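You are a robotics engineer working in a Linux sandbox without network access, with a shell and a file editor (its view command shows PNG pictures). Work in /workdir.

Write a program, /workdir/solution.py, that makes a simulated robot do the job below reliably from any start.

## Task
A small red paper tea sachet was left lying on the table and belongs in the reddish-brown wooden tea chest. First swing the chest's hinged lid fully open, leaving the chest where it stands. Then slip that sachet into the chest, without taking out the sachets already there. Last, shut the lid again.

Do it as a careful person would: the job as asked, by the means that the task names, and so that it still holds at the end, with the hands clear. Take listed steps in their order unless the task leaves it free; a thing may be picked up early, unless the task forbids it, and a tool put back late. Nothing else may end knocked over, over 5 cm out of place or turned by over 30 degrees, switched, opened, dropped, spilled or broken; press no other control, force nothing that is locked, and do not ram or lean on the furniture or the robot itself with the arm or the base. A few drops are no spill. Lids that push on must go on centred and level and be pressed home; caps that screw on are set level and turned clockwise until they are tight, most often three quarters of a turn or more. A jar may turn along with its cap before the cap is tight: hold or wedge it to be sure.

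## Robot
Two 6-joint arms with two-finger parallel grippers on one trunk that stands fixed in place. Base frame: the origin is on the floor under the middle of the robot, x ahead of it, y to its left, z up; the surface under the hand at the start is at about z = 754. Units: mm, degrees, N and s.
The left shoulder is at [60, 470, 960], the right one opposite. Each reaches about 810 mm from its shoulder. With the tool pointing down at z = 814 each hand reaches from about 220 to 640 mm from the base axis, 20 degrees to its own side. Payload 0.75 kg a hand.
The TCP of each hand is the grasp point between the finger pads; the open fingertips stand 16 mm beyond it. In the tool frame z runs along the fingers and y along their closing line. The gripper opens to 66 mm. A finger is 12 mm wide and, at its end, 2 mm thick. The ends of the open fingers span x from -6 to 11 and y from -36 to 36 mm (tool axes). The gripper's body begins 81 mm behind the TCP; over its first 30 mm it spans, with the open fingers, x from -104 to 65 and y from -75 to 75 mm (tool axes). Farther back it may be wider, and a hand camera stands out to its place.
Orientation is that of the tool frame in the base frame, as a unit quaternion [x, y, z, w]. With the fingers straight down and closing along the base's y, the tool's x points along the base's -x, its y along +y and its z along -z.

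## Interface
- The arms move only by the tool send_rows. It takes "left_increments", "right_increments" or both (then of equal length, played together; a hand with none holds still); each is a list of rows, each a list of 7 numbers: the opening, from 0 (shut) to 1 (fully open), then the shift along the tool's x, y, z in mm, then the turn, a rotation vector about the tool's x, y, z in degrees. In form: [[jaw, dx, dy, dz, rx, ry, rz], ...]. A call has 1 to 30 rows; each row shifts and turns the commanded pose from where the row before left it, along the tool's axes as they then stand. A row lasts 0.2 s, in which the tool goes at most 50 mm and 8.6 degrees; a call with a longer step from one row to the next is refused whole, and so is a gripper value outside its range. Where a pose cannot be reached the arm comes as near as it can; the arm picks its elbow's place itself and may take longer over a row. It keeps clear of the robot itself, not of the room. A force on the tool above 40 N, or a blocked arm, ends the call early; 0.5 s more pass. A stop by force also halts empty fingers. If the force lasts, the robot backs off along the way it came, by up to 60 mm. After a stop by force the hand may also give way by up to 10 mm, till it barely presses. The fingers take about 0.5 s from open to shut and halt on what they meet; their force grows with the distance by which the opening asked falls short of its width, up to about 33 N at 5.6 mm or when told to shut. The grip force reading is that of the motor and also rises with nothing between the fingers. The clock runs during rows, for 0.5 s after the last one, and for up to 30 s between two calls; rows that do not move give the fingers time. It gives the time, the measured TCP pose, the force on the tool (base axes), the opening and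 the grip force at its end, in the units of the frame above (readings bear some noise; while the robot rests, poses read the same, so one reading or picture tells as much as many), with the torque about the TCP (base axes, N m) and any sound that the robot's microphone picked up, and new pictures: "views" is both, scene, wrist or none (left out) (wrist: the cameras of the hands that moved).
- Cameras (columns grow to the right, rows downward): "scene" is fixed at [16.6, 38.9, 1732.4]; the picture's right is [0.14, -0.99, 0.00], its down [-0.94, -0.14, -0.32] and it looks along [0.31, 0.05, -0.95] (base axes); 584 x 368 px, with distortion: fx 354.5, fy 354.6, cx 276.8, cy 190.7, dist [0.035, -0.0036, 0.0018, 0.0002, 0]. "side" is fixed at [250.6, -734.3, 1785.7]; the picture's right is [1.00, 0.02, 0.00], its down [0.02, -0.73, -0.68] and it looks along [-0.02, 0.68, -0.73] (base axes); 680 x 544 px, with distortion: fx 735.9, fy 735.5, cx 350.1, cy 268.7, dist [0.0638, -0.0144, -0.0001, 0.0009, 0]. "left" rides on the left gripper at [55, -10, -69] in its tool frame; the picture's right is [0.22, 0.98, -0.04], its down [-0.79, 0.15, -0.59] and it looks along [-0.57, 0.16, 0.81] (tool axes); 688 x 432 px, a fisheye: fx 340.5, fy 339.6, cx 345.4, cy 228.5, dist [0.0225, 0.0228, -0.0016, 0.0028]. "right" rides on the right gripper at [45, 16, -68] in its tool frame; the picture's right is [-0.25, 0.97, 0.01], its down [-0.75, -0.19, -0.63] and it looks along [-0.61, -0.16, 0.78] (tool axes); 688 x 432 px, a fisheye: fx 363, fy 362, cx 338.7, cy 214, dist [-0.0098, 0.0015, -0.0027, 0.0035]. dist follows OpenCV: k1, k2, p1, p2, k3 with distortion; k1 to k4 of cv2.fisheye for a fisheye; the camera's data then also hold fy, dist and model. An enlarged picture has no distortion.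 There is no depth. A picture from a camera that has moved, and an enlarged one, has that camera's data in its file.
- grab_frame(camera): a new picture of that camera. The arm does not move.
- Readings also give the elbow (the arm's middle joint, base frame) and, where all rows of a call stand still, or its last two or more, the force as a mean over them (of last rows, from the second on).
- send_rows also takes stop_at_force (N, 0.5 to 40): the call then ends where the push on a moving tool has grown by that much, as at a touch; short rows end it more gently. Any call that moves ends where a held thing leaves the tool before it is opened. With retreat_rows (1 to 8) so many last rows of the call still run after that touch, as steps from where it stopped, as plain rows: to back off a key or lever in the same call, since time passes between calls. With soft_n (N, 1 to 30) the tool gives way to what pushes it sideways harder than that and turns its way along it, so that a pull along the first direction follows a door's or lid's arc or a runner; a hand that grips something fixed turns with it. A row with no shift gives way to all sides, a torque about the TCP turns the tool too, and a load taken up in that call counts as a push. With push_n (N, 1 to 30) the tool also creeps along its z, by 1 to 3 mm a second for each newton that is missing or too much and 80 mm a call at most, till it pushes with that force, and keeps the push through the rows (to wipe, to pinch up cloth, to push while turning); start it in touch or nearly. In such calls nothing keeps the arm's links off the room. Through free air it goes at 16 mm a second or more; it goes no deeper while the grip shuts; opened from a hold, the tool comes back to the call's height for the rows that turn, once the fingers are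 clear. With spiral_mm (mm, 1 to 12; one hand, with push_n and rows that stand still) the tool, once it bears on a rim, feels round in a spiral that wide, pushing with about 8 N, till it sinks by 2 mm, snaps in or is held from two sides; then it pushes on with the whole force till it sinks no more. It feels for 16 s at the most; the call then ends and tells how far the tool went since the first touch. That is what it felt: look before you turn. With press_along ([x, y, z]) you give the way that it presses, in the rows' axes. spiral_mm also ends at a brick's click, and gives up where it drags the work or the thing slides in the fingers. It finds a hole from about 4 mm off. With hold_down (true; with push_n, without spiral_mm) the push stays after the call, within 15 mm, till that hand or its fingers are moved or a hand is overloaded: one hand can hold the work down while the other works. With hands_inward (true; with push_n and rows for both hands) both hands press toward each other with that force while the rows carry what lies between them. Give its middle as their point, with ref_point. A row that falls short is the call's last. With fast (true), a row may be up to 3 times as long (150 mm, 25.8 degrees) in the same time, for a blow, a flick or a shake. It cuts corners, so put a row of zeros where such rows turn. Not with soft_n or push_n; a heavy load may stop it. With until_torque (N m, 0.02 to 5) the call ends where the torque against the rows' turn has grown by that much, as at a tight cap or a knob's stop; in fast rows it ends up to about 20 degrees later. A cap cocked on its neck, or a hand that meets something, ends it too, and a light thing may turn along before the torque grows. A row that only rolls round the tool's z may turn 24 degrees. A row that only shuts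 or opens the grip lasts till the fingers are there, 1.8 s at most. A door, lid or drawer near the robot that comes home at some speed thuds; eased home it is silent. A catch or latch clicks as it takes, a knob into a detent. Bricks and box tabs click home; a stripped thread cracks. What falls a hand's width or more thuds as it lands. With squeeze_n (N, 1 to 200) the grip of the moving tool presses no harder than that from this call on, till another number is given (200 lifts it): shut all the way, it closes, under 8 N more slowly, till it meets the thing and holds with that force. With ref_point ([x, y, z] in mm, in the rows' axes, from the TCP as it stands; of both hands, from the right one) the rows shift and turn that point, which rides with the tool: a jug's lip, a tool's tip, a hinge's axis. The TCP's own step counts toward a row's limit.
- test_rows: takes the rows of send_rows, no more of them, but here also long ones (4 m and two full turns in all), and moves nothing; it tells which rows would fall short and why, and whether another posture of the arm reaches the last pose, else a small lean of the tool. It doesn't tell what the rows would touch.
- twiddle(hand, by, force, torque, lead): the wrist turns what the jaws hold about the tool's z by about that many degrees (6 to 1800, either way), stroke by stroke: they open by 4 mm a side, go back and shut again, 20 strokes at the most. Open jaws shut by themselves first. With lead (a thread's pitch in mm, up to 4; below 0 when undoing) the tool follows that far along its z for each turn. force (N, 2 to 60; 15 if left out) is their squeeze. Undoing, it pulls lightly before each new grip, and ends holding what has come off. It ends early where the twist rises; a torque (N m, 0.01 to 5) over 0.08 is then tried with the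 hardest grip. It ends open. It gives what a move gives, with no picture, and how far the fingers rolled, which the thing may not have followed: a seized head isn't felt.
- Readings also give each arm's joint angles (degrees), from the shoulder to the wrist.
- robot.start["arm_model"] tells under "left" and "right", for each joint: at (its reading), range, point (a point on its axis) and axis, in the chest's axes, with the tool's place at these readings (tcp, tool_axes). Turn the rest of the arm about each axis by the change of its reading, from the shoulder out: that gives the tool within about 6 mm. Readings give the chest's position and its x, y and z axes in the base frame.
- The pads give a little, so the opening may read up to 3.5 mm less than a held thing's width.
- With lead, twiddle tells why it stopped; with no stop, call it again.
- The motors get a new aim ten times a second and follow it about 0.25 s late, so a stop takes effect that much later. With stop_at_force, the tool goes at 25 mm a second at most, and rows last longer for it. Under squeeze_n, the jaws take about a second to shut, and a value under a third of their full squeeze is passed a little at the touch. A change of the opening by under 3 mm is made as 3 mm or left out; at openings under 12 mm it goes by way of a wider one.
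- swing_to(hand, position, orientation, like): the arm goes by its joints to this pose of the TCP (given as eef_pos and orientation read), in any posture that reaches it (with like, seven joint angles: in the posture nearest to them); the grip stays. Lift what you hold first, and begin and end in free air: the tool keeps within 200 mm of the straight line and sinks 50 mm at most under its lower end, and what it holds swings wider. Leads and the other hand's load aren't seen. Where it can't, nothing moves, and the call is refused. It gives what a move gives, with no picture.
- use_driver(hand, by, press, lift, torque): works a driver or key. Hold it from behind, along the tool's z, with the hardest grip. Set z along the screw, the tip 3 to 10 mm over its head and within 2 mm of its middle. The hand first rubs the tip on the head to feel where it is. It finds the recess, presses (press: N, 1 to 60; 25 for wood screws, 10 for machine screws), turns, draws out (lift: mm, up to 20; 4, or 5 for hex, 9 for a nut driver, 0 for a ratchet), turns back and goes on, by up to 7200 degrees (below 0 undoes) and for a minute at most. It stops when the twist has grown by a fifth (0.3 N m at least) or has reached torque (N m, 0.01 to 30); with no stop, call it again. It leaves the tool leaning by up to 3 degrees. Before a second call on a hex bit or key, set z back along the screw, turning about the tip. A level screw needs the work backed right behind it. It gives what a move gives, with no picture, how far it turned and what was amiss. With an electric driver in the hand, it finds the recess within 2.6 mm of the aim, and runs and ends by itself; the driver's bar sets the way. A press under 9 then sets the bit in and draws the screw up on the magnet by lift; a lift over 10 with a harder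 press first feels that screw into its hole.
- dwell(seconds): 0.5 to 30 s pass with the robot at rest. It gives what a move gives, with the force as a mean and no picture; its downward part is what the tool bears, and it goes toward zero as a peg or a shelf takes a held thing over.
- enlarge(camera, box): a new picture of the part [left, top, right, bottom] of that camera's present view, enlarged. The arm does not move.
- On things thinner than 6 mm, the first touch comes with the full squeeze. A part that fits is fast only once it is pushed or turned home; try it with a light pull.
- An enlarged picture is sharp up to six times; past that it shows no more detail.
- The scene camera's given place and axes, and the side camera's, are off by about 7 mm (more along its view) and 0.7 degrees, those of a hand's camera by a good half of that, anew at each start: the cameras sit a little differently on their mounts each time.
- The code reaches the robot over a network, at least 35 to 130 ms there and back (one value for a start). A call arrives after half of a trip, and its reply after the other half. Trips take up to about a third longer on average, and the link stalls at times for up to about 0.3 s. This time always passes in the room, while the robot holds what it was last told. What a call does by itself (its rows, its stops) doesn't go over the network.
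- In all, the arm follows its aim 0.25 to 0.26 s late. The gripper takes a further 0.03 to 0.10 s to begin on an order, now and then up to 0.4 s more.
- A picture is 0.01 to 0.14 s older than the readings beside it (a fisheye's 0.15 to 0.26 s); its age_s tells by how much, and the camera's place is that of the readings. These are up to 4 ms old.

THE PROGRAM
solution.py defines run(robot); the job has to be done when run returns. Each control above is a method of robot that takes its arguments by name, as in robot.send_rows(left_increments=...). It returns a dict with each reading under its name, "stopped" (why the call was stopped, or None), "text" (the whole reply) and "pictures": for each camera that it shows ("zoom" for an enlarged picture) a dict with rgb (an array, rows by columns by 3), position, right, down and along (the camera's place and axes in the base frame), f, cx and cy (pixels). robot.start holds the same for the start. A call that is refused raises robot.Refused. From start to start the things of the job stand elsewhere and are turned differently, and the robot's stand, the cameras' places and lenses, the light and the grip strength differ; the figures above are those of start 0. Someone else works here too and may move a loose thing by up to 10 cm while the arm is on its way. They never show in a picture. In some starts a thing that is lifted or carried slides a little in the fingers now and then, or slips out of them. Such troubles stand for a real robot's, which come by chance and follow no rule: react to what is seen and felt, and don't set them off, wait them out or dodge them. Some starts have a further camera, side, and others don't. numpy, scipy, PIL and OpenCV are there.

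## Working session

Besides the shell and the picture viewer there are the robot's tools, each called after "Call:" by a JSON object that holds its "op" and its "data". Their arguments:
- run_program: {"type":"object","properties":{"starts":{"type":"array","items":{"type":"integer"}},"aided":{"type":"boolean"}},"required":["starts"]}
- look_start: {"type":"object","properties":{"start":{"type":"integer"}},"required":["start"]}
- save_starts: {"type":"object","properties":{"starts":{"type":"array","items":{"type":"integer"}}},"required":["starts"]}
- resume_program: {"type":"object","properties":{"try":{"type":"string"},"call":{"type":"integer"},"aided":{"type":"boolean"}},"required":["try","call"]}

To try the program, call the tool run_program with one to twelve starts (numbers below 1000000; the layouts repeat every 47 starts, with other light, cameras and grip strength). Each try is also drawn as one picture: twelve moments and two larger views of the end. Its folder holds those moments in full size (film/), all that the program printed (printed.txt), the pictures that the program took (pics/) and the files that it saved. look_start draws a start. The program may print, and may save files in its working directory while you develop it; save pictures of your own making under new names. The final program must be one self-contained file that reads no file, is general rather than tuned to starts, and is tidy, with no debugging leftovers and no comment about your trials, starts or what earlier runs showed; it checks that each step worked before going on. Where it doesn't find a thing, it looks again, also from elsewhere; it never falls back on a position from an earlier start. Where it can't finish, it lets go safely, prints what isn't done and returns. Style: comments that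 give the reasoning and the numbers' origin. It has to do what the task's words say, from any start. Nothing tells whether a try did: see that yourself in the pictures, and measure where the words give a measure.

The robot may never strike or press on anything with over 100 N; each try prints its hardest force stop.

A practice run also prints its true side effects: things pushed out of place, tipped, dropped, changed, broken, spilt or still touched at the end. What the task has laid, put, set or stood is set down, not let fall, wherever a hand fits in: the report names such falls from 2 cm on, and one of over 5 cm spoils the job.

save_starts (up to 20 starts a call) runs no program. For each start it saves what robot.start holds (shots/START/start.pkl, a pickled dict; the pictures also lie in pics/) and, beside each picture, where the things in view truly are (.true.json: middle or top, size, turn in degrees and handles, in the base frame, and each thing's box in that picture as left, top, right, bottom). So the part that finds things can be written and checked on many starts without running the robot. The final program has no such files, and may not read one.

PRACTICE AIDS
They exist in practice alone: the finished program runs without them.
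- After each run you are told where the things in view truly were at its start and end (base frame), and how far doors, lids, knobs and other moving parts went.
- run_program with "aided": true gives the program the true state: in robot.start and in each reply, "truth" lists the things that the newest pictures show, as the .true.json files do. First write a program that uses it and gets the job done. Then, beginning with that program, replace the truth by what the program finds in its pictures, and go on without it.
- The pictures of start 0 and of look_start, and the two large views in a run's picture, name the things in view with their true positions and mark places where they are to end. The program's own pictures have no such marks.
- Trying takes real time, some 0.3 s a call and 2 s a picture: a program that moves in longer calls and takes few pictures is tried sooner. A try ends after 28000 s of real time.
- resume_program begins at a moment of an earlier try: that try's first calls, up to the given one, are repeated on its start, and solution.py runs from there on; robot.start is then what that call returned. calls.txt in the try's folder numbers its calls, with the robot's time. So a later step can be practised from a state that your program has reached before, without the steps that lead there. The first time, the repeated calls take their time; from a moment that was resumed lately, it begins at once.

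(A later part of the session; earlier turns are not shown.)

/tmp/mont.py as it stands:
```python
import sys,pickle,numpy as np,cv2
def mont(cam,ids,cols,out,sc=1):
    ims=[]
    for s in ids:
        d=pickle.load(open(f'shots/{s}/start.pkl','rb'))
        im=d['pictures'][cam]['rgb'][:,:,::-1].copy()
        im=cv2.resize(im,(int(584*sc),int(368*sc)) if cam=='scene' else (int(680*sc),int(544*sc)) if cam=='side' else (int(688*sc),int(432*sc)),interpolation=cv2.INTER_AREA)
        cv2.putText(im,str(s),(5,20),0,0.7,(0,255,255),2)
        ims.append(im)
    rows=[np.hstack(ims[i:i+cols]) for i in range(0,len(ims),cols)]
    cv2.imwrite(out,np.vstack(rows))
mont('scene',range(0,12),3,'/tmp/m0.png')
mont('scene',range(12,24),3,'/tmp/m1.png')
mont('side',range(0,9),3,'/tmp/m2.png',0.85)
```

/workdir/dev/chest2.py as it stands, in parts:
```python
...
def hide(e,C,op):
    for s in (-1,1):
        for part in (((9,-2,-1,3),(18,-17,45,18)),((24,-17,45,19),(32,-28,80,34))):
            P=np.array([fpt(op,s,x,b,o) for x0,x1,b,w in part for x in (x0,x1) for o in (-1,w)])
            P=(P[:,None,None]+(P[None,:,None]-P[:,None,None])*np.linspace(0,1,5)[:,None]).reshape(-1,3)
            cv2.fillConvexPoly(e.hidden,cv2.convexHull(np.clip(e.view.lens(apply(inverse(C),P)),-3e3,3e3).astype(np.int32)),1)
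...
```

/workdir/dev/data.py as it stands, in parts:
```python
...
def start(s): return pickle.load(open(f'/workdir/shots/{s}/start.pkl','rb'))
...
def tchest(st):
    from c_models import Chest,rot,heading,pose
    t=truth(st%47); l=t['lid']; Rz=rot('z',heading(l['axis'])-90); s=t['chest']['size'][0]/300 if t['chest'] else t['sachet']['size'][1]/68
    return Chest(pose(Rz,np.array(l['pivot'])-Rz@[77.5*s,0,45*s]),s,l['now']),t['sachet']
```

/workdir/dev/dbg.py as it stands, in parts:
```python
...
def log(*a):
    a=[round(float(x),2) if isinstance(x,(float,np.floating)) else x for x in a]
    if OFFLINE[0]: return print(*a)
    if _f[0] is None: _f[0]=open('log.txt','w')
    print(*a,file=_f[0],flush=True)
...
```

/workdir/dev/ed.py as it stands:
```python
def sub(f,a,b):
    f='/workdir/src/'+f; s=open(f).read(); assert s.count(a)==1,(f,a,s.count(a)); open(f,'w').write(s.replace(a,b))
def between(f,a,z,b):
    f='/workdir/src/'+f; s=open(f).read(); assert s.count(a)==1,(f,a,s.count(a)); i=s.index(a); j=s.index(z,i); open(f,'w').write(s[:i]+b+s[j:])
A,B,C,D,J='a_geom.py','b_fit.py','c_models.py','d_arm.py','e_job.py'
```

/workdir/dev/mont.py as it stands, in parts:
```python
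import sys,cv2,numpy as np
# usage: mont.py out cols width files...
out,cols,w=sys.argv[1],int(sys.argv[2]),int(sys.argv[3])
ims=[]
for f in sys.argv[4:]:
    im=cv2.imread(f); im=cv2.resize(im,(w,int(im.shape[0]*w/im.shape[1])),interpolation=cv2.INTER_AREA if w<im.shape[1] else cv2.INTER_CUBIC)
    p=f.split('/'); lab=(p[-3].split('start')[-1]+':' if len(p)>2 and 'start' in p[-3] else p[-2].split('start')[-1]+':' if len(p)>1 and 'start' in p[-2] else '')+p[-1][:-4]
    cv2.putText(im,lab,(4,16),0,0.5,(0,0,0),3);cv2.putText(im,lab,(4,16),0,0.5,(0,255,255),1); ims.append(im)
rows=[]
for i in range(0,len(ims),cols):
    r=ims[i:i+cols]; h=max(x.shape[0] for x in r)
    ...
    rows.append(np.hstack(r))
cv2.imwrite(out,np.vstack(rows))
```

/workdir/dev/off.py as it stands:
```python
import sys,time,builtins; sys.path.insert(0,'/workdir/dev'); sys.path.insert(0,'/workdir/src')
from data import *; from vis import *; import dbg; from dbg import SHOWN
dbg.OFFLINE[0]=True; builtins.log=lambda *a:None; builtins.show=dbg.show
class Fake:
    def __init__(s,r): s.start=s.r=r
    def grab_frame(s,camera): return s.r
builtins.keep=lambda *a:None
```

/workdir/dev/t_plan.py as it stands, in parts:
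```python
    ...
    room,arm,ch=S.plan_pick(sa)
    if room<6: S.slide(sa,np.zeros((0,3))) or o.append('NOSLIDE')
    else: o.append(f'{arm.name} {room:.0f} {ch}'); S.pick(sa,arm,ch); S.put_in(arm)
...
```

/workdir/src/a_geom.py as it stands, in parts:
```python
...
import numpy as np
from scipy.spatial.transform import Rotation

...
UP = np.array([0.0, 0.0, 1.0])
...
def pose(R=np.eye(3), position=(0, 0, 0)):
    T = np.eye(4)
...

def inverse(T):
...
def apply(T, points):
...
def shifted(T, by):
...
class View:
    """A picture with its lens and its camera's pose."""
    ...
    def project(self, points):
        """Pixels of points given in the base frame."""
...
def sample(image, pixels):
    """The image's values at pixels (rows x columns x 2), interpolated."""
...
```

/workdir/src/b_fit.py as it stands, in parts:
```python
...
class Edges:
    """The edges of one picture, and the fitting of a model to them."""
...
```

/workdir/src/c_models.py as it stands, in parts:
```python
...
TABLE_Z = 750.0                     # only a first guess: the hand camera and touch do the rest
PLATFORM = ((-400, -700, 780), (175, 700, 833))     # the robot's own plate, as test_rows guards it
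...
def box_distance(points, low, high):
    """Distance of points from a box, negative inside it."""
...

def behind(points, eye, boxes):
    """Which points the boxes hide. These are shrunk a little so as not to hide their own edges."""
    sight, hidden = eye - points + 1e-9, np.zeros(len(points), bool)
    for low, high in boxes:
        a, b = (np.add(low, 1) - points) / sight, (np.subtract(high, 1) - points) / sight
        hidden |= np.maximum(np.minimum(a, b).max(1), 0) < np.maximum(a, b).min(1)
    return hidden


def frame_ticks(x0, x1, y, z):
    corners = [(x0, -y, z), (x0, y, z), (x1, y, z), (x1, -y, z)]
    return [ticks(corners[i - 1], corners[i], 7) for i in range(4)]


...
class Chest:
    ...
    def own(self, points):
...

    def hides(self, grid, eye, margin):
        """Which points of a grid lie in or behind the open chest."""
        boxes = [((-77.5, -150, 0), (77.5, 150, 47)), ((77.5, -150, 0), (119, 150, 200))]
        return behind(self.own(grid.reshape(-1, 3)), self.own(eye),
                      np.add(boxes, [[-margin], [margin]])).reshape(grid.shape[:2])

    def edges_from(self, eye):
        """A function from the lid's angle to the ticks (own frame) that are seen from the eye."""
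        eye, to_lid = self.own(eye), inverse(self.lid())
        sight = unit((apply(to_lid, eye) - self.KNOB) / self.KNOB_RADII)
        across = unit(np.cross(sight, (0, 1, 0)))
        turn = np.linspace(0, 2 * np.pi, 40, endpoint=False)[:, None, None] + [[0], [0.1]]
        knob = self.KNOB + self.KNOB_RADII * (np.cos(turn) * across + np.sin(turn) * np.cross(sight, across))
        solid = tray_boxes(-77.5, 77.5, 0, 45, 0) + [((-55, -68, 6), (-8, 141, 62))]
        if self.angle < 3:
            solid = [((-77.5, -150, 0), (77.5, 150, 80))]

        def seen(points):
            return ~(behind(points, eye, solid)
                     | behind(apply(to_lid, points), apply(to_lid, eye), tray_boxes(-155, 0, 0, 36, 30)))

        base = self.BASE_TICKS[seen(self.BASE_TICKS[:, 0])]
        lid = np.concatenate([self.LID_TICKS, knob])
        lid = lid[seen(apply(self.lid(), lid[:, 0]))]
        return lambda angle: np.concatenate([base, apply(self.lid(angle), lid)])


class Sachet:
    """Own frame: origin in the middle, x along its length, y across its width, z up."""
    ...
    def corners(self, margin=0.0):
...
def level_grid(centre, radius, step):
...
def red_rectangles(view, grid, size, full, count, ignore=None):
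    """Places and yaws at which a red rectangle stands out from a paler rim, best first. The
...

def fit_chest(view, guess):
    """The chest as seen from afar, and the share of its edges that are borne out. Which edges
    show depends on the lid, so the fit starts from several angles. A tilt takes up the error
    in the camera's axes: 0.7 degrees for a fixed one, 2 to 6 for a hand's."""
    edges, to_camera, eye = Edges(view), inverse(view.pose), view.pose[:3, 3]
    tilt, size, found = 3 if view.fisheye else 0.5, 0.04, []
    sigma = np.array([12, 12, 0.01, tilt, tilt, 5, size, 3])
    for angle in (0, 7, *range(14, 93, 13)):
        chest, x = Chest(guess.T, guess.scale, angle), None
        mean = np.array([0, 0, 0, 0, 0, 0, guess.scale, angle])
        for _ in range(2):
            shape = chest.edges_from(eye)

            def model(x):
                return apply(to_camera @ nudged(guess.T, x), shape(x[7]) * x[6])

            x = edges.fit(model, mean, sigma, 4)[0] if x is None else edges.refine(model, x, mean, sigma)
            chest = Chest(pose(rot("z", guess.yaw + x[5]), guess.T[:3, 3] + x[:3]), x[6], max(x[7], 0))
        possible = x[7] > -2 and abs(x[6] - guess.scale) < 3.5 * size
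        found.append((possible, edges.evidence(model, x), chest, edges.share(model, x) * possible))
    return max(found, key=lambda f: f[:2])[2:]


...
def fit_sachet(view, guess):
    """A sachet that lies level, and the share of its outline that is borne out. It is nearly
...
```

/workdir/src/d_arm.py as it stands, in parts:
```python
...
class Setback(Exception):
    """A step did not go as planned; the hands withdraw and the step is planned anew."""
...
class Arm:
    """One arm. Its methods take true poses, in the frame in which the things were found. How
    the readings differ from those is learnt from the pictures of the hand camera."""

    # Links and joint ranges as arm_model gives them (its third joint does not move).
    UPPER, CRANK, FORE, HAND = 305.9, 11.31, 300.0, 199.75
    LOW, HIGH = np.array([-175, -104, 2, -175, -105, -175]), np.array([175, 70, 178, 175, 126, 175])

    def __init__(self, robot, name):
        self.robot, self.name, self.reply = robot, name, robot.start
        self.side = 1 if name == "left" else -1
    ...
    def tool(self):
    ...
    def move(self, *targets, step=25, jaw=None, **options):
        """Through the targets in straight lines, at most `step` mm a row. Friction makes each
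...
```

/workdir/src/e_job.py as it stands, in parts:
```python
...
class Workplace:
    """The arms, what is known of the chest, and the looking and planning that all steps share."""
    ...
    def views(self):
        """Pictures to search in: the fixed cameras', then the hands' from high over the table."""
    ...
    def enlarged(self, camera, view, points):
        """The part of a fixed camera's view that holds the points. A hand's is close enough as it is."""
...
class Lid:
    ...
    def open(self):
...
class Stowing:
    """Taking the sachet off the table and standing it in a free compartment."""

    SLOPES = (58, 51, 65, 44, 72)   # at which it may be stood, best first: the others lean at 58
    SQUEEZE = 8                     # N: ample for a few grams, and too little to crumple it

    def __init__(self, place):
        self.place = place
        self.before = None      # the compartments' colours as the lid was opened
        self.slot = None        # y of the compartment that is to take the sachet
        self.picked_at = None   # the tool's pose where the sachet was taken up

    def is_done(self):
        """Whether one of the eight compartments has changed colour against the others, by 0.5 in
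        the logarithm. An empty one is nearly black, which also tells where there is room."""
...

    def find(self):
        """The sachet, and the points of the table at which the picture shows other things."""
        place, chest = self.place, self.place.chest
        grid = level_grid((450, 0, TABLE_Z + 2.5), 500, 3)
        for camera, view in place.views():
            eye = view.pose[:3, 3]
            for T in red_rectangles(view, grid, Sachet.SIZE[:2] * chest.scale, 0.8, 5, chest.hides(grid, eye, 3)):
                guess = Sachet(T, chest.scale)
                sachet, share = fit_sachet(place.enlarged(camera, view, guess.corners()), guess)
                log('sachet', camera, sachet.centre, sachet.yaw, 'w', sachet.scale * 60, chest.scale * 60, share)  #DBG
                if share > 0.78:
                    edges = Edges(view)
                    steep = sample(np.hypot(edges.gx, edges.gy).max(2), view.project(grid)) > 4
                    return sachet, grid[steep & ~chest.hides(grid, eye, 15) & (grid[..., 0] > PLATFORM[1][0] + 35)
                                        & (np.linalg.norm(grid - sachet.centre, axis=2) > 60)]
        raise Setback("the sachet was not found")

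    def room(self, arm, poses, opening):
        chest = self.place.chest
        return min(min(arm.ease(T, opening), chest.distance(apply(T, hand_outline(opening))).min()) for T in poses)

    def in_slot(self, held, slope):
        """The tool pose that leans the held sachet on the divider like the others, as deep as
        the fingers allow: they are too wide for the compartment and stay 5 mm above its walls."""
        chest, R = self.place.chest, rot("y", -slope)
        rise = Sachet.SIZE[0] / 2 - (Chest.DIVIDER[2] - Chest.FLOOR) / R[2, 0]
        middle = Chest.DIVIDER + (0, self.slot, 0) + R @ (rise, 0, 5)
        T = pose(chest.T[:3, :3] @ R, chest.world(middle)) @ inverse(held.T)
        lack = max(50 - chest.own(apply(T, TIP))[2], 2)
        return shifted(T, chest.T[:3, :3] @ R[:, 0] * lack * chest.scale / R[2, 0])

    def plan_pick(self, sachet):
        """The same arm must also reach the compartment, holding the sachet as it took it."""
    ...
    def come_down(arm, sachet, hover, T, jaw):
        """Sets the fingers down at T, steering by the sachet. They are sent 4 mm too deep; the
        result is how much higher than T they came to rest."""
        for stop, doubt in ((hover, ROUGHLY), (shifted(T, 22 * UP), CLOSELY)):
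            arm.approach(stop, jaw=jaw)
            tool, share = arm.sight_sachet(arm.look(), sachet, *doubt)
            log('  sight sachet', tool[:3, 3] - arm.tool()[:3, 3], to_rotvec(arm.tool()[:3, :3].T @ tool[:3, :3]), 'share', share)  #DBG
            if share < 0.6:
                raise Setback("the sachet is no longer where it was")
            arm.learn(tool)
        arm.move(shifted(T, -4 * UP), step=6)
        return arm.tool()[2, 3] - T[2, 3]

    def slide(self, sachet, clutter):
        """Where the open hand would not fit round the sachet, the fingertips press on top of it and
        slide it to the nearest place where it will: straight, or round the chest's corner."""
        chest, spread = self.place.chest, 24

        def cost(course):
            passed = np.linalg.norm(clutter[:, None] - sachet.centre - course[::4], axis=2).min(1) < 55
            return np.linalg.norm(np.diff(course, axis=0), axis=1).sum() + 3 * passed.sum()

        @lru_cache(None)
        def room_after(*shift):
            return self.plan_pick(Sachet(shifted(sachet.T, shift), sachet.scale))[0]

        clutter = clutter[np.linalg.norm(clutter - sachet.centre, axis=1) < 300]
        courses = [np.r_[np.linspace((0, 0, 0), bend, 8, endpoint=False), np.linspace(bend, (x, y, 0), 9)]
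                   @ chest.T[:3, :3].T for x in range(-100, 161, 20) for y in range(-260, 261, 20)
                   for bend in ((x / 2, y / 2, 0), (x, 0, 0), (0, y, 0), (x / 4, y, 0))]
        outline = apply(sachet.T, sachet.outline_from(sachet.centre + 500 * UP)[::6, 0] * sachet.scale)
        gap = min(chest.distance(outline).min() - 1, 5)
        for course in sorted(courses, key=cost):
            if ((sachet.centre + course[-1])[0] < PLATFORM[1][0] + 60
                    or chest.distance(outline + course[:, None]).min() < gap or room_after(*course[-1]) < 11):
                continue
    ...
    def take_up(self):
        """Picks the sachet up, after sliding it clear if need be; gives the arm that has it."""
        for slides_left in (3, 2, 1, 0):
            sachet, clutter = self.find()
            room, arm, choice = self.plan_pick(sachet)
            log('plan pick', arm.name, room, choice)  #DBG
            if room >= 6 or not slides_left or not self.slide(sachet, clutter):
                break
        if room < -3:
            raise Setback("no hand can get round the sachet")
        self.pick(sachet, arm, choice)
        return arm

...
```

```bash
cd /workdir && dev/sm 20
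```

```text
8: SC9 <13> k g13 <47> <76> <92> SC92 SC91 pick:l25 a0.7 H95 H88 H91 H70 low19 SC91 in23/1 SC91 <92> k g13 <47> <0> SC2 | sh 0.65 0.9 l.82 r.82 t 182 [-3. -2. 0. -0.6] lid -0.0 sachet [437.0, 218.0, 768.0] -92.0 35 58.0
11: SC0 <0> k g13 <47> <78> <92> SC92 SC92 pick:l-23 slid pick:l8 a0.5 H88 H80 H81 H73 low15 SC92 in24/2 SC92 <92> k k g13 <44> <0> SC0 | sh 0.63 0.84 l.85 r.81 t 218 [-1. -3. 0. -1.7] lid -0.0 sachet [423.0, 148.0, 781.0] 93.0 35 64.0
12: SC20 <17> k g13 <45> <77> <92> SC92 SC93 pick:r20 a0.1 H87 H82 H87 H49 low12 SC91 in27/0 SC91 <92> k g10 <41> <0> SC5 | sh 0.66 0.92 l.84 r.87 t 189 [5. -7. 0. -0.6] lid -0.0 sachet [531.0, -73.0, 787.0] -98.0 35 65.0
16: SC10 <8> k g11 <48> <75> <92> SC93 SC93 sa:scene(0.84) pick:r11 STOP(stopped in row 9 (right hand): the force on the tool pa) !!stopped in row 9 (right hand): the force on the tool passed it!! SC93 sa:scene(0.84) pick:r11 STOP(stopped in row 9 (right hand): the force on the tool pa) !!stopped in row 9 (right hand): the force on the tool passed it!! SC93 sa:scene(0.84) pick:r10 STOP(stopped in row 9 (right hand): the force on the tool pa) !!stopped in row 9 (right hand): the force on the tool passed it!! SC93 sa:scene(0.84) pick:r11 a-0.2 H84 H91 H89 H43 low14 SC91 in26/1 SC91 <92> k k g13 <45> <0> SC3 | sh 0.58 0.89 l.79 l.75 l.8 r.68 t 252 [-7. -9. 0. -2.4] lid -0.0 sachet [490.0, 61.0, 770.0] 132.0 35 59.0
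21: SC16 <15> k g13 <45> <76> <92> SC92 SC92 pick:r17 a-0.5 H92 H84 H78 H56 low5 SC91 in25/2 SC91 <92> k g13 <47> <0> SC2 | sh 0.52 0.92 l.81 r.75 r.79 r.78 t 203 [9. 3. 0. -1.3] lid -0.0 sachet [594.0, -79.0, 786.0] -67.0 35 62.0
43: SC8 <8> k g11 <47> <76> <92> SC91 SC91 pick:r17 a0.1 H97 H90 H87 H60 low15 SC91 in27/1 SC91 <92> k k g13 <48> <0> SC2 | sh 0.66 0.89 l.81 r.78 r.74 r.81 t 197 [-6. 10. 0. 1.8] lid -0.0 sachet [572.0, -46.0, 786.0] -71.0 35 63.0
```

```bash
cd /workdir && grep -vE "fit[0-9]" runs/020_start16/log.txt | sed -n '/^plan pick/,/^ astride/p' | grep -vE "TRUTH|slots|stowed|^chest" | sed 's/  */ /g' | cut -c1-170 | sed -n '1,10p;28,40p'; grep -n "stopped" runs/020_start16/calls.txt | head -3 | cut -c1-200; grep "^ survey" runs/020_start{16,11}/log.txt | sed 's/  */ /g' | cut -d: -f2
```

```text
plan pick right 10.59 (0, 0, -1)
 swing r 85.7 [ 333.8 -129.9 1027.6] [-1.8 -4.5 -5.9] [51. 10. 85. -1. 79. 83.] None
 move r 87.7 [ 332.7 -147.8 872. ] err [ 0.6 -1.2 0.4] [-0. -0.1 0.1] F [3.1, 3.5, 5.5] op 66.0 q [ 51. 20. 104. -1. 49. 83.]
 camera right [ 0.4 -3.2 -1.1 -0.2 0. -0.3] 0.88
 sight sachet [-0.7 -1.9 -2.9] [ 0.3 2.8 -0.4] share 0.92
 move r 90.2 [ 332.7 -147.8 794. ] err [-0.6 -1. -0.3] [ 0.2 -0.1 -0.2] F [3.5, 2.7, 6.3] op 66.0 q [ 53. 29. 106. -5. 37. 88.]
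 sight sachet [-1.6 2.1 0.3] [ 0. -0.5 -0.2] share 0.9
 move r 93.0 [ 332.7 -147.8 768. ] err [-0.4 -1.3 -0.7] [ 0. -0.1 0.1] F [1.9, 4.5, 5.6] op 66.0 q [ 52. 32. 107. -4. 33. 87.]
STOP stopped in row 9 (right hand): the force on the tool passed its limit at 40 N (the readings are from after the stop); the commanded pose is now the measured one ['cl
SETBACK stopped in row 9 (right hand): the force on the tool passed its limit at 40 N (the readings are from after the stop); the commanded pose is now the measured one
plan pick right 10.39 (0, 0, -1)
 swing r 123.4 [ 337.8 -131. 1030.5] [-2.5 -4.5 -6.1] [52. 10. 84. -2. 80. 85.] None
 move r 125.4 [ 332.7 -147.8 872. ] err [-0.5 0.9 1.5] [ 0.4 0. -0.1] F [2.7, 2.4, 5.9] op 66.0 q [ 52. 20. 102. -2. 51. 84.]
 sight sachet [ 3. -2.2 -0.5] [ 0.4 1.9 -0. ] share 0.92
 move r 128.0 [ 332.7 -147.8 794. ] err [-0.1 -0.4 0.9] [ 0.2 -0.1 -0.3] F [3.9, 2.8, 6.3] op 66.0 q [ 53. 29. 106. -6. 37. 88.]
 sight sachet [-1.7 2.8 0.1] [ 0.1 -0.8 -0.1] share 0.9
 move r 130.8 [ 332.7 -147.8 768. ] err [-0.4 -0.9 -0.4] [-0.2 -0.1 -0. ] F [2.7, 4.3, 6.3] op 66.0 q [ 52. 32. 107. -4. 32. 86.]
STOP stopped in row 9 (right hand): the force on the tool passed its limit at 40 N (the readings are from after the stop); the commanded pose is now the measured one ['cl
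SETBACK stopped in row 9 (right hand): the force on the tool passed its limit at 40 N (the readings are from after the stop); the commanded pose is now the measured one
 move r 134.5 [ 332.7 -148.1 848.3] err [1.5 3.4 6.9] [-1.6 -0.2 -0.6] F [-1.7, -2.3, -9.6] op 66.0 q [53. 24. 99. -5. 54. 87.]
 move r 136.1 [ 334.2 -144.7 1040. ] err [-3. -0.3 7.6] [-1.5 -0.1 -0.6] F [-0.5, -0.5, -8.8] op 66.0 q [53. 12. 78. -4. 85. 86.]
 swing r 137.8 [ 265.9 -434.7 1073.6] [ 3.8 1.5 -3.1] [ 14. -26. 113. -4. 96. 14.] None
sachet scene [ 332.6 -141.6 752.5] -33.71 w 57.45 57.85 0.84
 survey 8.34 [ 0.3 0.3 0.2 0.4 0.6 -1.3 7.3 -16.9 4.2] [ 0.3 -0.7 0.2] [-0.4 -0. 0.3]
 survey 47.64 [ 0.3 0.3 0.2 0.8 0.8 -1.6 9.7 -17.3 6.4] [ 1.5 1. -0. ] [-0.1 0.2 0.5]
 survey 74.65 [ 0.3 0.2 0.1 0.8 0.9 -1.8 9.9 -16.5 5.6] [-0.6 0.9 0.5] [0.3 0.3 0.9]
 survey 92.0 [ 0.4 0.1 0. 0.9 1. -1.9 10.3 -16.1 4.6] [-0.5 0.3 -0.7] [0. 0.1 0.7]
 survey 92.0 [ 0.3 0.2 0. 1.1 0.9 -1.9 11.2 -15.5 5.5] [5.4 3. 4.2] [-0.3 1.4 -0.3]
 survey 45.26 [ 0.2 -0.1 0.6 1.1 0.5 -1.9 10.6 -17.6 6.9] [-1.5 -1.3 -1.5] [-0.1 -0.6 0. ]
 survey 0.0 [ 0.2 -0.1 0.6 1.1 0.5 -1.9 10.5 -17.9 6.7] [ 0.9 -0.7 -1.8] [-0.2 -0.6 -0.1]
 survey 0.0 [-0.7 -0.1 0.6 4.3 0.3 3.1 -8.1 14.7 -2.7] [-0.3 0.9 -0.4] [ 0.6 0.6 -0.7]
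 survey 47.01 [-1. -0.2 1. 5.1 -0.2 3.2 -4.5 15.5 1.1] [ 3. -0.6 -0.6] [ 0.4 0.4 -0.5]
 survey 77.88 [-1. 0.2 1. 5.3 -0.4 3.3 -3.3 15.5 4.2] [ 4.7 -1.1 4.6] [ 0. 1.7 -0.4]
 survey 92.0 [-0.9 0.5 1. 5.4 -0.6 3.4 -2. 16.8 7.1] [5.4 2. 4.7] [ 0.3 1.9 -0.1]
 survey 92.0 [-1.2 0.6 0.4 6.2 -0.4 2.5 -3.2 19.5 6.1] [3. 3.1 1.9] [-0.1 1.3 0. ]
 survey 44.19 [-1.7 0.4 0.5 6. -0.8 2.1 -7.3 18.5 5.2] [-5.5 0.9 -4. ] [-0.5 -0.1 -0.7]
 survey 0.0 [-1.7 0.3 0.6 6. -0.7 2.2 -7.4 17.9 4.6] [-3.5 -1.1 -5.3] [-0.4 -0.6 -0.7]
```

```bash
cd /workdir && grep -A0 "^STOP" runs/020_start16/log.txt | head -1 | cut -c160-900; grep -vE "fit[0-9]" runs/020_start16/log.txt | grep -B9 "^ astride" | sed 's/  */ /g' | cut -c1-170; awk '$0~/ 9[2-7]\.[0-9]/' runs/020_start16/calls.txt | cut -c1-200 | head -5; ls runs/020_start16/film; f=$(grep -B4 "^STOP" runs/020_start16/log.txt | grep -o "fit[0-9]*" | head -1); python3 dev/mont.py /tmp/m.png 2 688 runs/020_start16/${f}_* $(ls runs/020_start16/film/* | sed -n 5p)
```

```text
ed one ['clock: 95.2', "right joints allow a turn about the tool's z of: [80.0, -260.0]", 'stops so far: 1, the hardest at 40 N', 'stopped in row 9 (right hand): the force on the tool passed its limit at 40 N (the readings are from after the stop); the commanded pose is now the measured one']
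plan pick right 11.22 (0, 10, 1)
 swing r 142.1 [ 340.8 -120. 1035.2] [-1.1 -1.8 -5.9] [ 57. 27. 59. -14. 107. 88.] None
 move r 144.1 [ 336. -137.5 873.2] err [ 0.2 -0.6 0.6] [ 0.2 -0.1 -0.2] F [2.9, 3.1, 5.7] op 66.0 q [ 57. 33. 80. -14. 79. 93.]
 sight sachet [ 0.2 -0.3 1.3] [ 0.5 0.4 -0.1] share 0.93
 move r 146.6 [ 336. -137.5 795.2] err [ 1.3 -0.6 0.4] [ 0.4 0. -0.1] F [2.5, 3.5, 5.1] op 66.0 q [ 57. 41. 84. -15. 68. 95.]
 sight sachet [ 0.5 0.8 -0.1] [ 0.2 0.5 -0.2] share 0.89
 move r 149.4 [ 336. -137.5 769.2] err [ 1.5 -1. 4.2] [ 0. -0.3 -0.2] F [-2.4, -3.1, 13.4] op 65.1 q [ 57. 43. 85. -16. 64. 97.]
 move r 152.0 [ 324.6 -154.6 767.9] err [ 0.6 0.1 -0.3] [-0. -0. -0.1] F [10.5, 15.4, -6.2] op 66.0 q [ 58. 35. 101. -19. 47. 102.]
 move r 153.3 [ 336.2 -162.4 766.4] err [-7.1 6.1 1.3] [-0.5 -0. -1.6] F [-4.5, 5.5, 1.6] op 65.7 q [ 57. 35. 101. -19. 46. 100.]
 astride 0.17 -0.22
85 93.0 s send_rows
86 95.2 s send_rows
87 96.6 s send_rows
00_0s.png
01_32s.png
02_60s.png
03_95s.png
04_121s.png
05_166s.png
06_182s.png
07_197s.png
08_212s.png
09_233s.png
10_251s.png
11_256s.png
```

View /tmp/m.png

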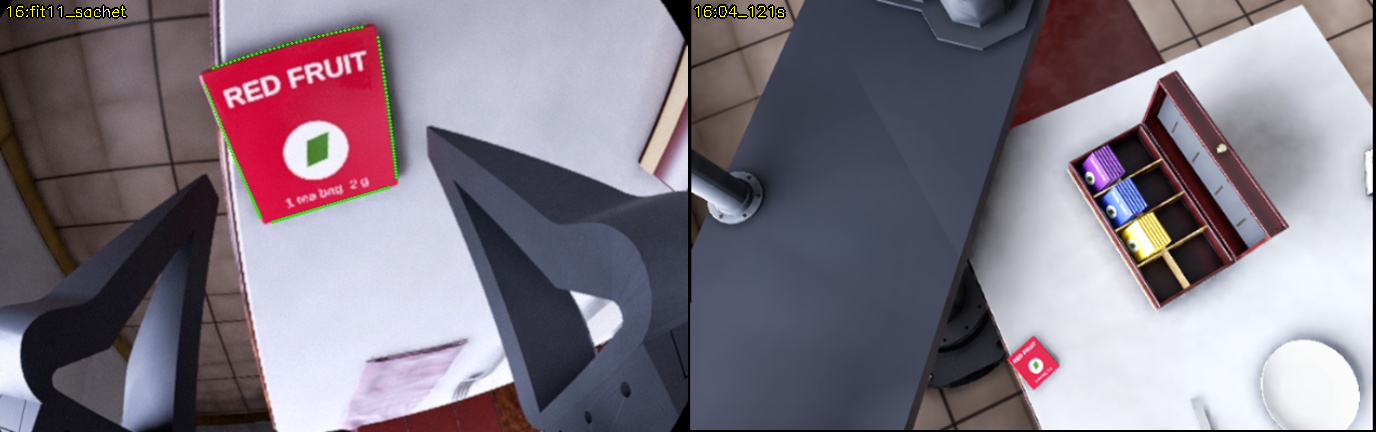

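```bash
cd /workdir/dev && cat > t_tab.py <<'E'
from off import *; from e_job import *
out=[]
for st in range(48):
    v=View(start(st)['pictures']['scene']); c,ts=tchest(st)
    grid=level_grid((*ts['centre'][:2],752.5),120,3)
    T=red_rectangles(v,grid,Sachet.SIZE[:2]*c.scale,.8,1)
    e=Edges(v); g=sample(np.hypot(e.gx,e.gy).max(2),v.project(grid))
    im=sample(v.rgb,v.project(grid)); im=np.clip(im*200/np.percentile(im,80),0,255)
    im[g>4]=im[g>4]*.5+np.array([0,127,0]); im=cv2.resize(im[::-1,::-1].astype(np.uint8),None,fx=2,fy=2,interpolation=cv2.INTER_NEAREST)
    cv2.putText(im,str(st),(3,14),0,.5,(255,255,0),2); out.append(im)
cv2.imwrite('/tmp/m.png',np.vstack([np.hstack(out[i:i+8]) for i in range(0,len(out),8)])[:,:,::-1])
E
python3 t_tab.py
```

```text
(no output)
```

View /tmp/m.png

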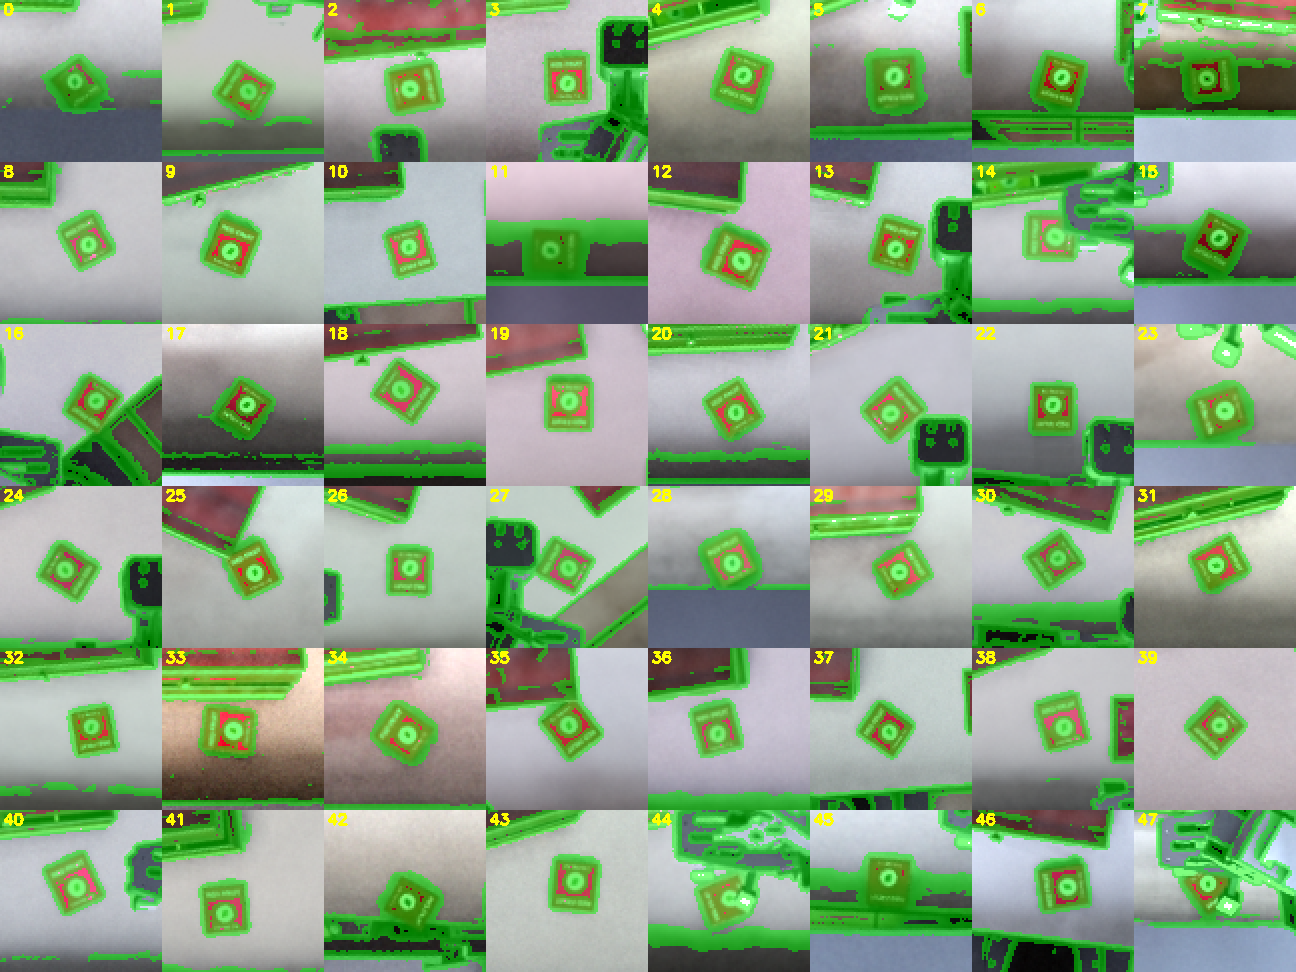

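```bash
cd /workdir/dev && python3 - <<'E'
from ed import *
sub(C,'def fit_chest(','''def sharp_edges(view, grid):
    """Where the picture, redrawn onto the grid, has the edge of a thing or of the table. Such
    a step is over twice as steep at a blur of one cell as at three; a shadow's rim is not."""
    image = 100 * np.log(sample(cv2.GaussianBlur(view.rgb, (0, 0), 0.6), view.project(grid)) + 30)
    fine, coarse = (np.hypot(*np.gradient(cv2.GaussianBlur(image, (0, 0), blur), axis=(0, 1))).max(2)
                    for blur in (1, 3))
    return fine > 1.6 * coarse + 1.5


def fit_chest(''')
E
cat > t_tab.py <<'E'
from off import *; from e_job import *
out=[]
for st in [0,1,5,6,7,10,11,14,15,16,17,18,20,27,30,33,36,37,42,44,45,46,53,54,57,58,52,28]:
    v=View(start(st)['pictures']['scene']); c,ts=tchest(st)
    grid=level_grid((*ts['centre'][:2],752.5),150,3)
    g=sharp_edges(v,grid)
    im=sample(v.rgb,v.project(grid)); im=np.clip(im*200/np.percentile(im,80),0,255)
    im[g]=im[g]*.5+np.array([0,127,0]); im=cv2.resize(im[::-1,::-1].astype(np.uint8),None,fx=2,fy=2,interpolation=cv2.INTER_NEAREST)
    cv2.putText(im,str(st),(3,14),0,.5,(255,255,0),2); out.append(im)
cv2.imwrite('/tmp/m.png',np.vstack([np.hstack(out[i:i+7]) for i in range(0,len(out),7)])[:,:,::-1])
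E
python3 t_tab.py
```

```text
(no output)
```

View /tmp/m.png

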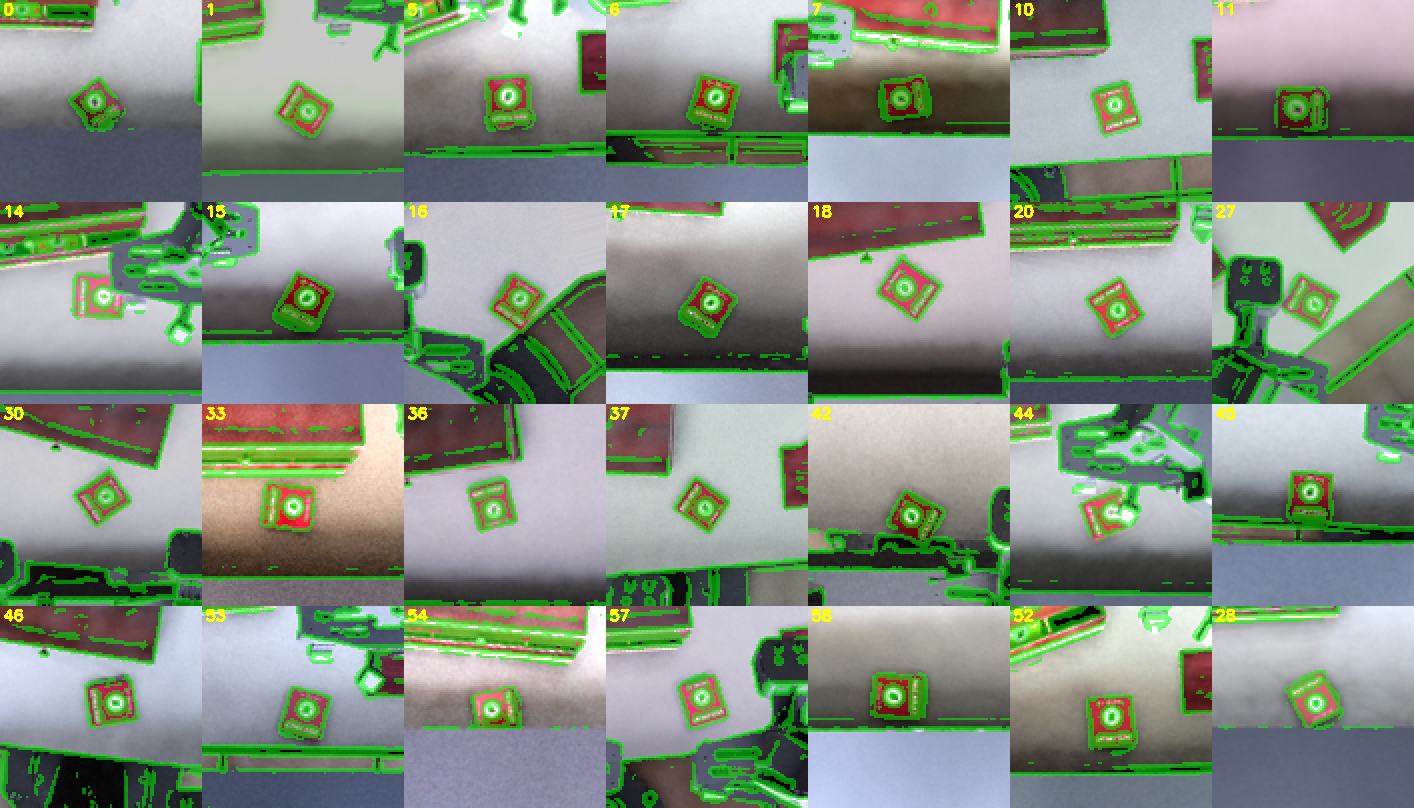

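```bash
cd /workdir && python3 - <<'E'
import glob,re,numpy as np
def nums(s): return np.array([float(x) for x in re.findall(r'-?\d+\.?\d*',s)])
o=[]
for f in sorted(glob.glob('runs/0[12]*_start*/log.txt')):
    if int(f[5:8])<14: continue
    L=[l for l in open(f) if l.startswith(('  move','  sight sachet'))]
    for i in range(3,len(L)-1):
        if 'sight' in L[i] and 'sight' in L[i-2] and ' F ' in L[i+1] and ' F ' in L[i-1]:
            a,b=nums(L[i-1]),nums(L[i+1])
            if b[3]<a[3]: o.append((round(b[6],1),round(b[9]-a[9],1),round(np.linalg.norm(b[10:13]-a[10:13]),1),round(b[12]-a[12],1)))
print(' '.join('%.1f/%.1f'%(x[0],x[3]) for x in sorted(o)))
E
```

```text
-0.7/-0.7 -0.6/-0.6 -0.4/0.0 1.0/-1.2 1.0/4.4 1.2/3.7 1.3/4.7 1.3/3.6 1.5/7.0 1.6/3.8 1.7/-4.4 1.9/5.8 1.9/3.9 1.9/12.7 2.0/-20.6 2.0/6.2 2.0/2.3 2.0/4.7 2.0/4.1 2.0/4.2 2.0/6.1 2.0/5.2 2.2/9.7 2.2/4.9 2.2/9.7 2.3/10.4 2.4/9.3 2.4/4.0 2.6/2.5 2.6/12.3 2.7/3.8 2.7/4.5 2.7/6.9 2.8/-19.2 2.8/4.7 2.9/10.5 2.9/5.9 3.0/13.5 3.0/10.2 3.1/12.4 3.2/7.6 3.2/13.7 3.2/7.3 3.3/10.8 3.4/6.4 3.5/10.3 3.5/11.1 3.6/10.4 3.6/7.6 3.7/5.3 3.8/6.4 3.8/13.5 3.9/11.5 4.0/13.6 4.0/8.4 4.1/7.7 4.2/8.3 4.3/6.5 4.3/8.9 4.5/-21.8 4.7/13.3 4.9/14.1 5.1/14.8 5.1/16.3 5.2/10.1 5.7/18.5 5.9/13.0 6.0/11.8 6.2/13.1 7.7/15.9 10.1/-5.8
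```

```bash
cd /workdir/dev && python3 - <<'E'
from ed import *
between(C,'    def hides(self','    def edges_from','''    def hides(self, points, eye, margin):
        """Which points lie in or behind the open chest."""
        boxes = [((-77.5, -150, 0), (77.5, 150, 47)), ((77.5, -150, 0), (119, 150, 200))]
        return behind(self.own(points), self.own(eye), boxes, margin)

''')
between(C,'def behind(','\n\n\ndef frame_ticks','''def behind(points, eye, boxes, margin=-1):
    """Which points the boxes hide. By default these shrink, so as not to hide their own edges."""
    sight, hidden = eye - points + 1e-9, np.zeros(points.shape[:-1], bool)
    for low, high in boxes:
        a, b = (np.subtract(low, margin) - points) / sight, (np.add(high, margin) - points) / sight
        hidden |= np.maximum(np.minimum(a, b).max(-1), 0) < np.maximum(a, b).min(-1)
    return hidden''')
between(J,'    def find(self):','    def room(self','''    def find(self):
        """The sachet, and the picture that shows it."""
        place, chest = self.place, self.place.chest
        grid = level_grid((450, 0, TABLE_Z + 2.5), 500, 3)
        for camera, view in place.views():
            hidden = chest.hides(grid, view.pose[:3, 3], 3)
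            for T in red_rectangles(view, grid, Sachet.SIZE[:2] * chest.scale, 0.8, 5, hidden):
                guess = Sachet(T, chest.scale)
                sachet, share = fit_sachet(place.enlarged(camera, view, guess.corners()), guess)
                log('sachet', camera, sachet.centre, sachet.yaw, 'w', sachet.scale * 60, chest.scale * 60, share)  #DBG
                if share > 0.78:
                    return sachet, view
        raise Setback("the sachet was not found")

    def bare_table(self, sachet, view):
        """A function from points to their distance from the table's edge and from other things.
        The chest and the robot's plate are left out, since their shapes are known anyway."""
        grid, eye = level_grid(sachet.centre, 360, 3), view.pose[:3, 3]
        # The sachet and its shadow, up to 18 mm wide, may cover part of the table's edge,
        # which is therefore drawn through from what shows on either side.
        covered = box_distance(apply(inverse(sachet.T), grid), -sachet.half, sachet.half) < 18
        seen = sharp_edges(view, grid) & ~(covered | self.place.chest.hides(grid, eye, 15)
                                           | behind(grid, eye, [PLATFORM], 20))
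        near = (seen & (np.linalg.norm(grid - sachet.centre, axis=2) < 150)).astype(np.uint8)
        lines, through = cv2.HoughLinesP(near, 1, np.pi / 180, 35, minLineLength=70, maxLineGap=45), 0 * near
        if lines is not None:
            cv2.polylines(through, lines.reshape(-1, 2, 2), False, 1)
        bounds = cKDTree(grid[np.where(covered, through > 0, seen)])
        show_table(view, grid, np.where(covered, through > 0, seen))  #DBG
        return lambda points: bounds.query(points)[0]

''')
sub(A,'from scipy.spatial.transform','from scipy.spatial import cKDTree\nfrom scipy.spatial.transform')
between(J,'        """Sets the fingers down at T','        for stop, doubt','''        """Sets the fingers down at T, steering by the sachet. They are sent too deep, so that
        stopping short proves a touch; the result is how much higher than T that was."""
''')
sub(J,'''        arm.move(shifted(T, -4 * UP), step=6)
        return arm.tool()[2, 3] - T[2, 3]
''','''        for depth in (4, 8):
            arm.move(shifted(T, -depth * UP), step=6)
            high = arm.tool()[2, 3] - T[2, 3]
            if high > 1.5 - depth:
                return high
        raise Setback("the fingers met nothing where they came down")
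''')
between(J,'    def slide(self, sachet, clutter):','        @lru_cache(None)','''    def slide(self, sachet, bare):
        """Where the open hand would not fit round the sachet, the fingertips press on top of it and
        slide it to the nearest place where it will: straight, or round the chest's corner."""
        chest, spread = self.place.chest, 24

        def cost(course):
            # It should come no nearer to the table's edge or to other things, and end well clear.
            clear = bare(sachet.centre + course)
            lack = max(min(clear[0], self.BARE) - clear.min(), 0) + max(self.BARE + 12 - clear[-1], 0)
            return np.linalg.norm(np.diff(course, axis=0), axis=1).sum() + 10 * lack

''')
sub(J,'        clutter = clutter[np.linalg.norm(clutter - sachet.centre, axis=1) < 300]\n','')
sub(J,'''            sachet, clutter = self.find()
            room, arm, choice = self.plan_pick(sachet)
            log('plan pick', arm.name, room, choice)  #DBG
            if room >= 6 or not slides_left or not self.slide(sachet, clutter):
''','''            sachet, view = self.find()
            bare = self.bare_table(sachet, view)
            room, arm, choice = self.plan_pick(sachet)
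            log('plan pick', arm.name, room, choice, bare(sachet.centre))  #DBG
            if (room >= 6 and bare(sachet.centre) > self.BARE) or not (slides_left and self.slide(sachet, bare)):
''')
sub(J,'''too little to crumple it
''','''too little to crumple it
    BARE = 48                       # of table round its middle: half its width, a nudge, a finger
''')
E
cat >> dbg.py <<'E'
def show_table(view,grid,g):
    im=cv2.remap(view.rgb,view.project(grid).astype(np.float32),None,cv2.INTER_LINEAR); im=np.clip(im*200/np.percentile(im,80),0,255); im[g]=im[g]*.5+np.array([0,127,0]); im=im[::-1,::-1].astype(np.uint8)
    SHOWN.append(im if OFFLINE[0] else 0)
    if not OFFLINE[0]: cv2.imwrite('fit%02d_table.jpg'%len(SHOWN),im[:,:,::-1])
E
echo "builtins.show_table=dbg.show_table" >> off.py
sed -i 's/S.slide(sa,np.zeros((0,3)))/S.slide(sa,lambda p:99+0*p[...,0])/' t_plan.py
cat > t_tab.py <<'E'
from off import *; from e_job import *
out=[]
for st in [0,5,6,7,10,11,15,16,17,27,33,37,38,42,45,46,53,57,58,52,25]:
    v=View(start(st)['pictures']['scene']); c,ts=tchest(st)
    grid=level_grid((*ts['centre'][:2],752.5),90,3)
    g=Sachet(red_rectangles(v,grid,Sachet.SIZE[:2]*c.scale,.8,1)[0],c.scale); sa,sh=fit_sachet(v,g)
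    c.T[:3,3]+=np.r_[sa.centre[:2]-ts['centre'][:2],750-c.T[2,3]]
    p=Workplace(Fake(start(st))); p.chest=c; d=Stowing(p).bare_table(sa,v)(sa.centre)
    im=cv2.resize(SHOWN[-1][70:171,70:171],None,fx=2,fy=2,interpolation=cv2.INTER_NEAREST)
    cv2.putText(im,'%d d=%.0f'%(st,d),(3,14),0,.5,(255,255,0),2); out.append(im)
cv2.imwrite('/tmp/m.png',np.vstack([np.hstack(out[i:i+7]) for i in range(0,len(out),7)])[:,:,::-1])
E
python3 t_tab.py
```

```text
(no output)
```

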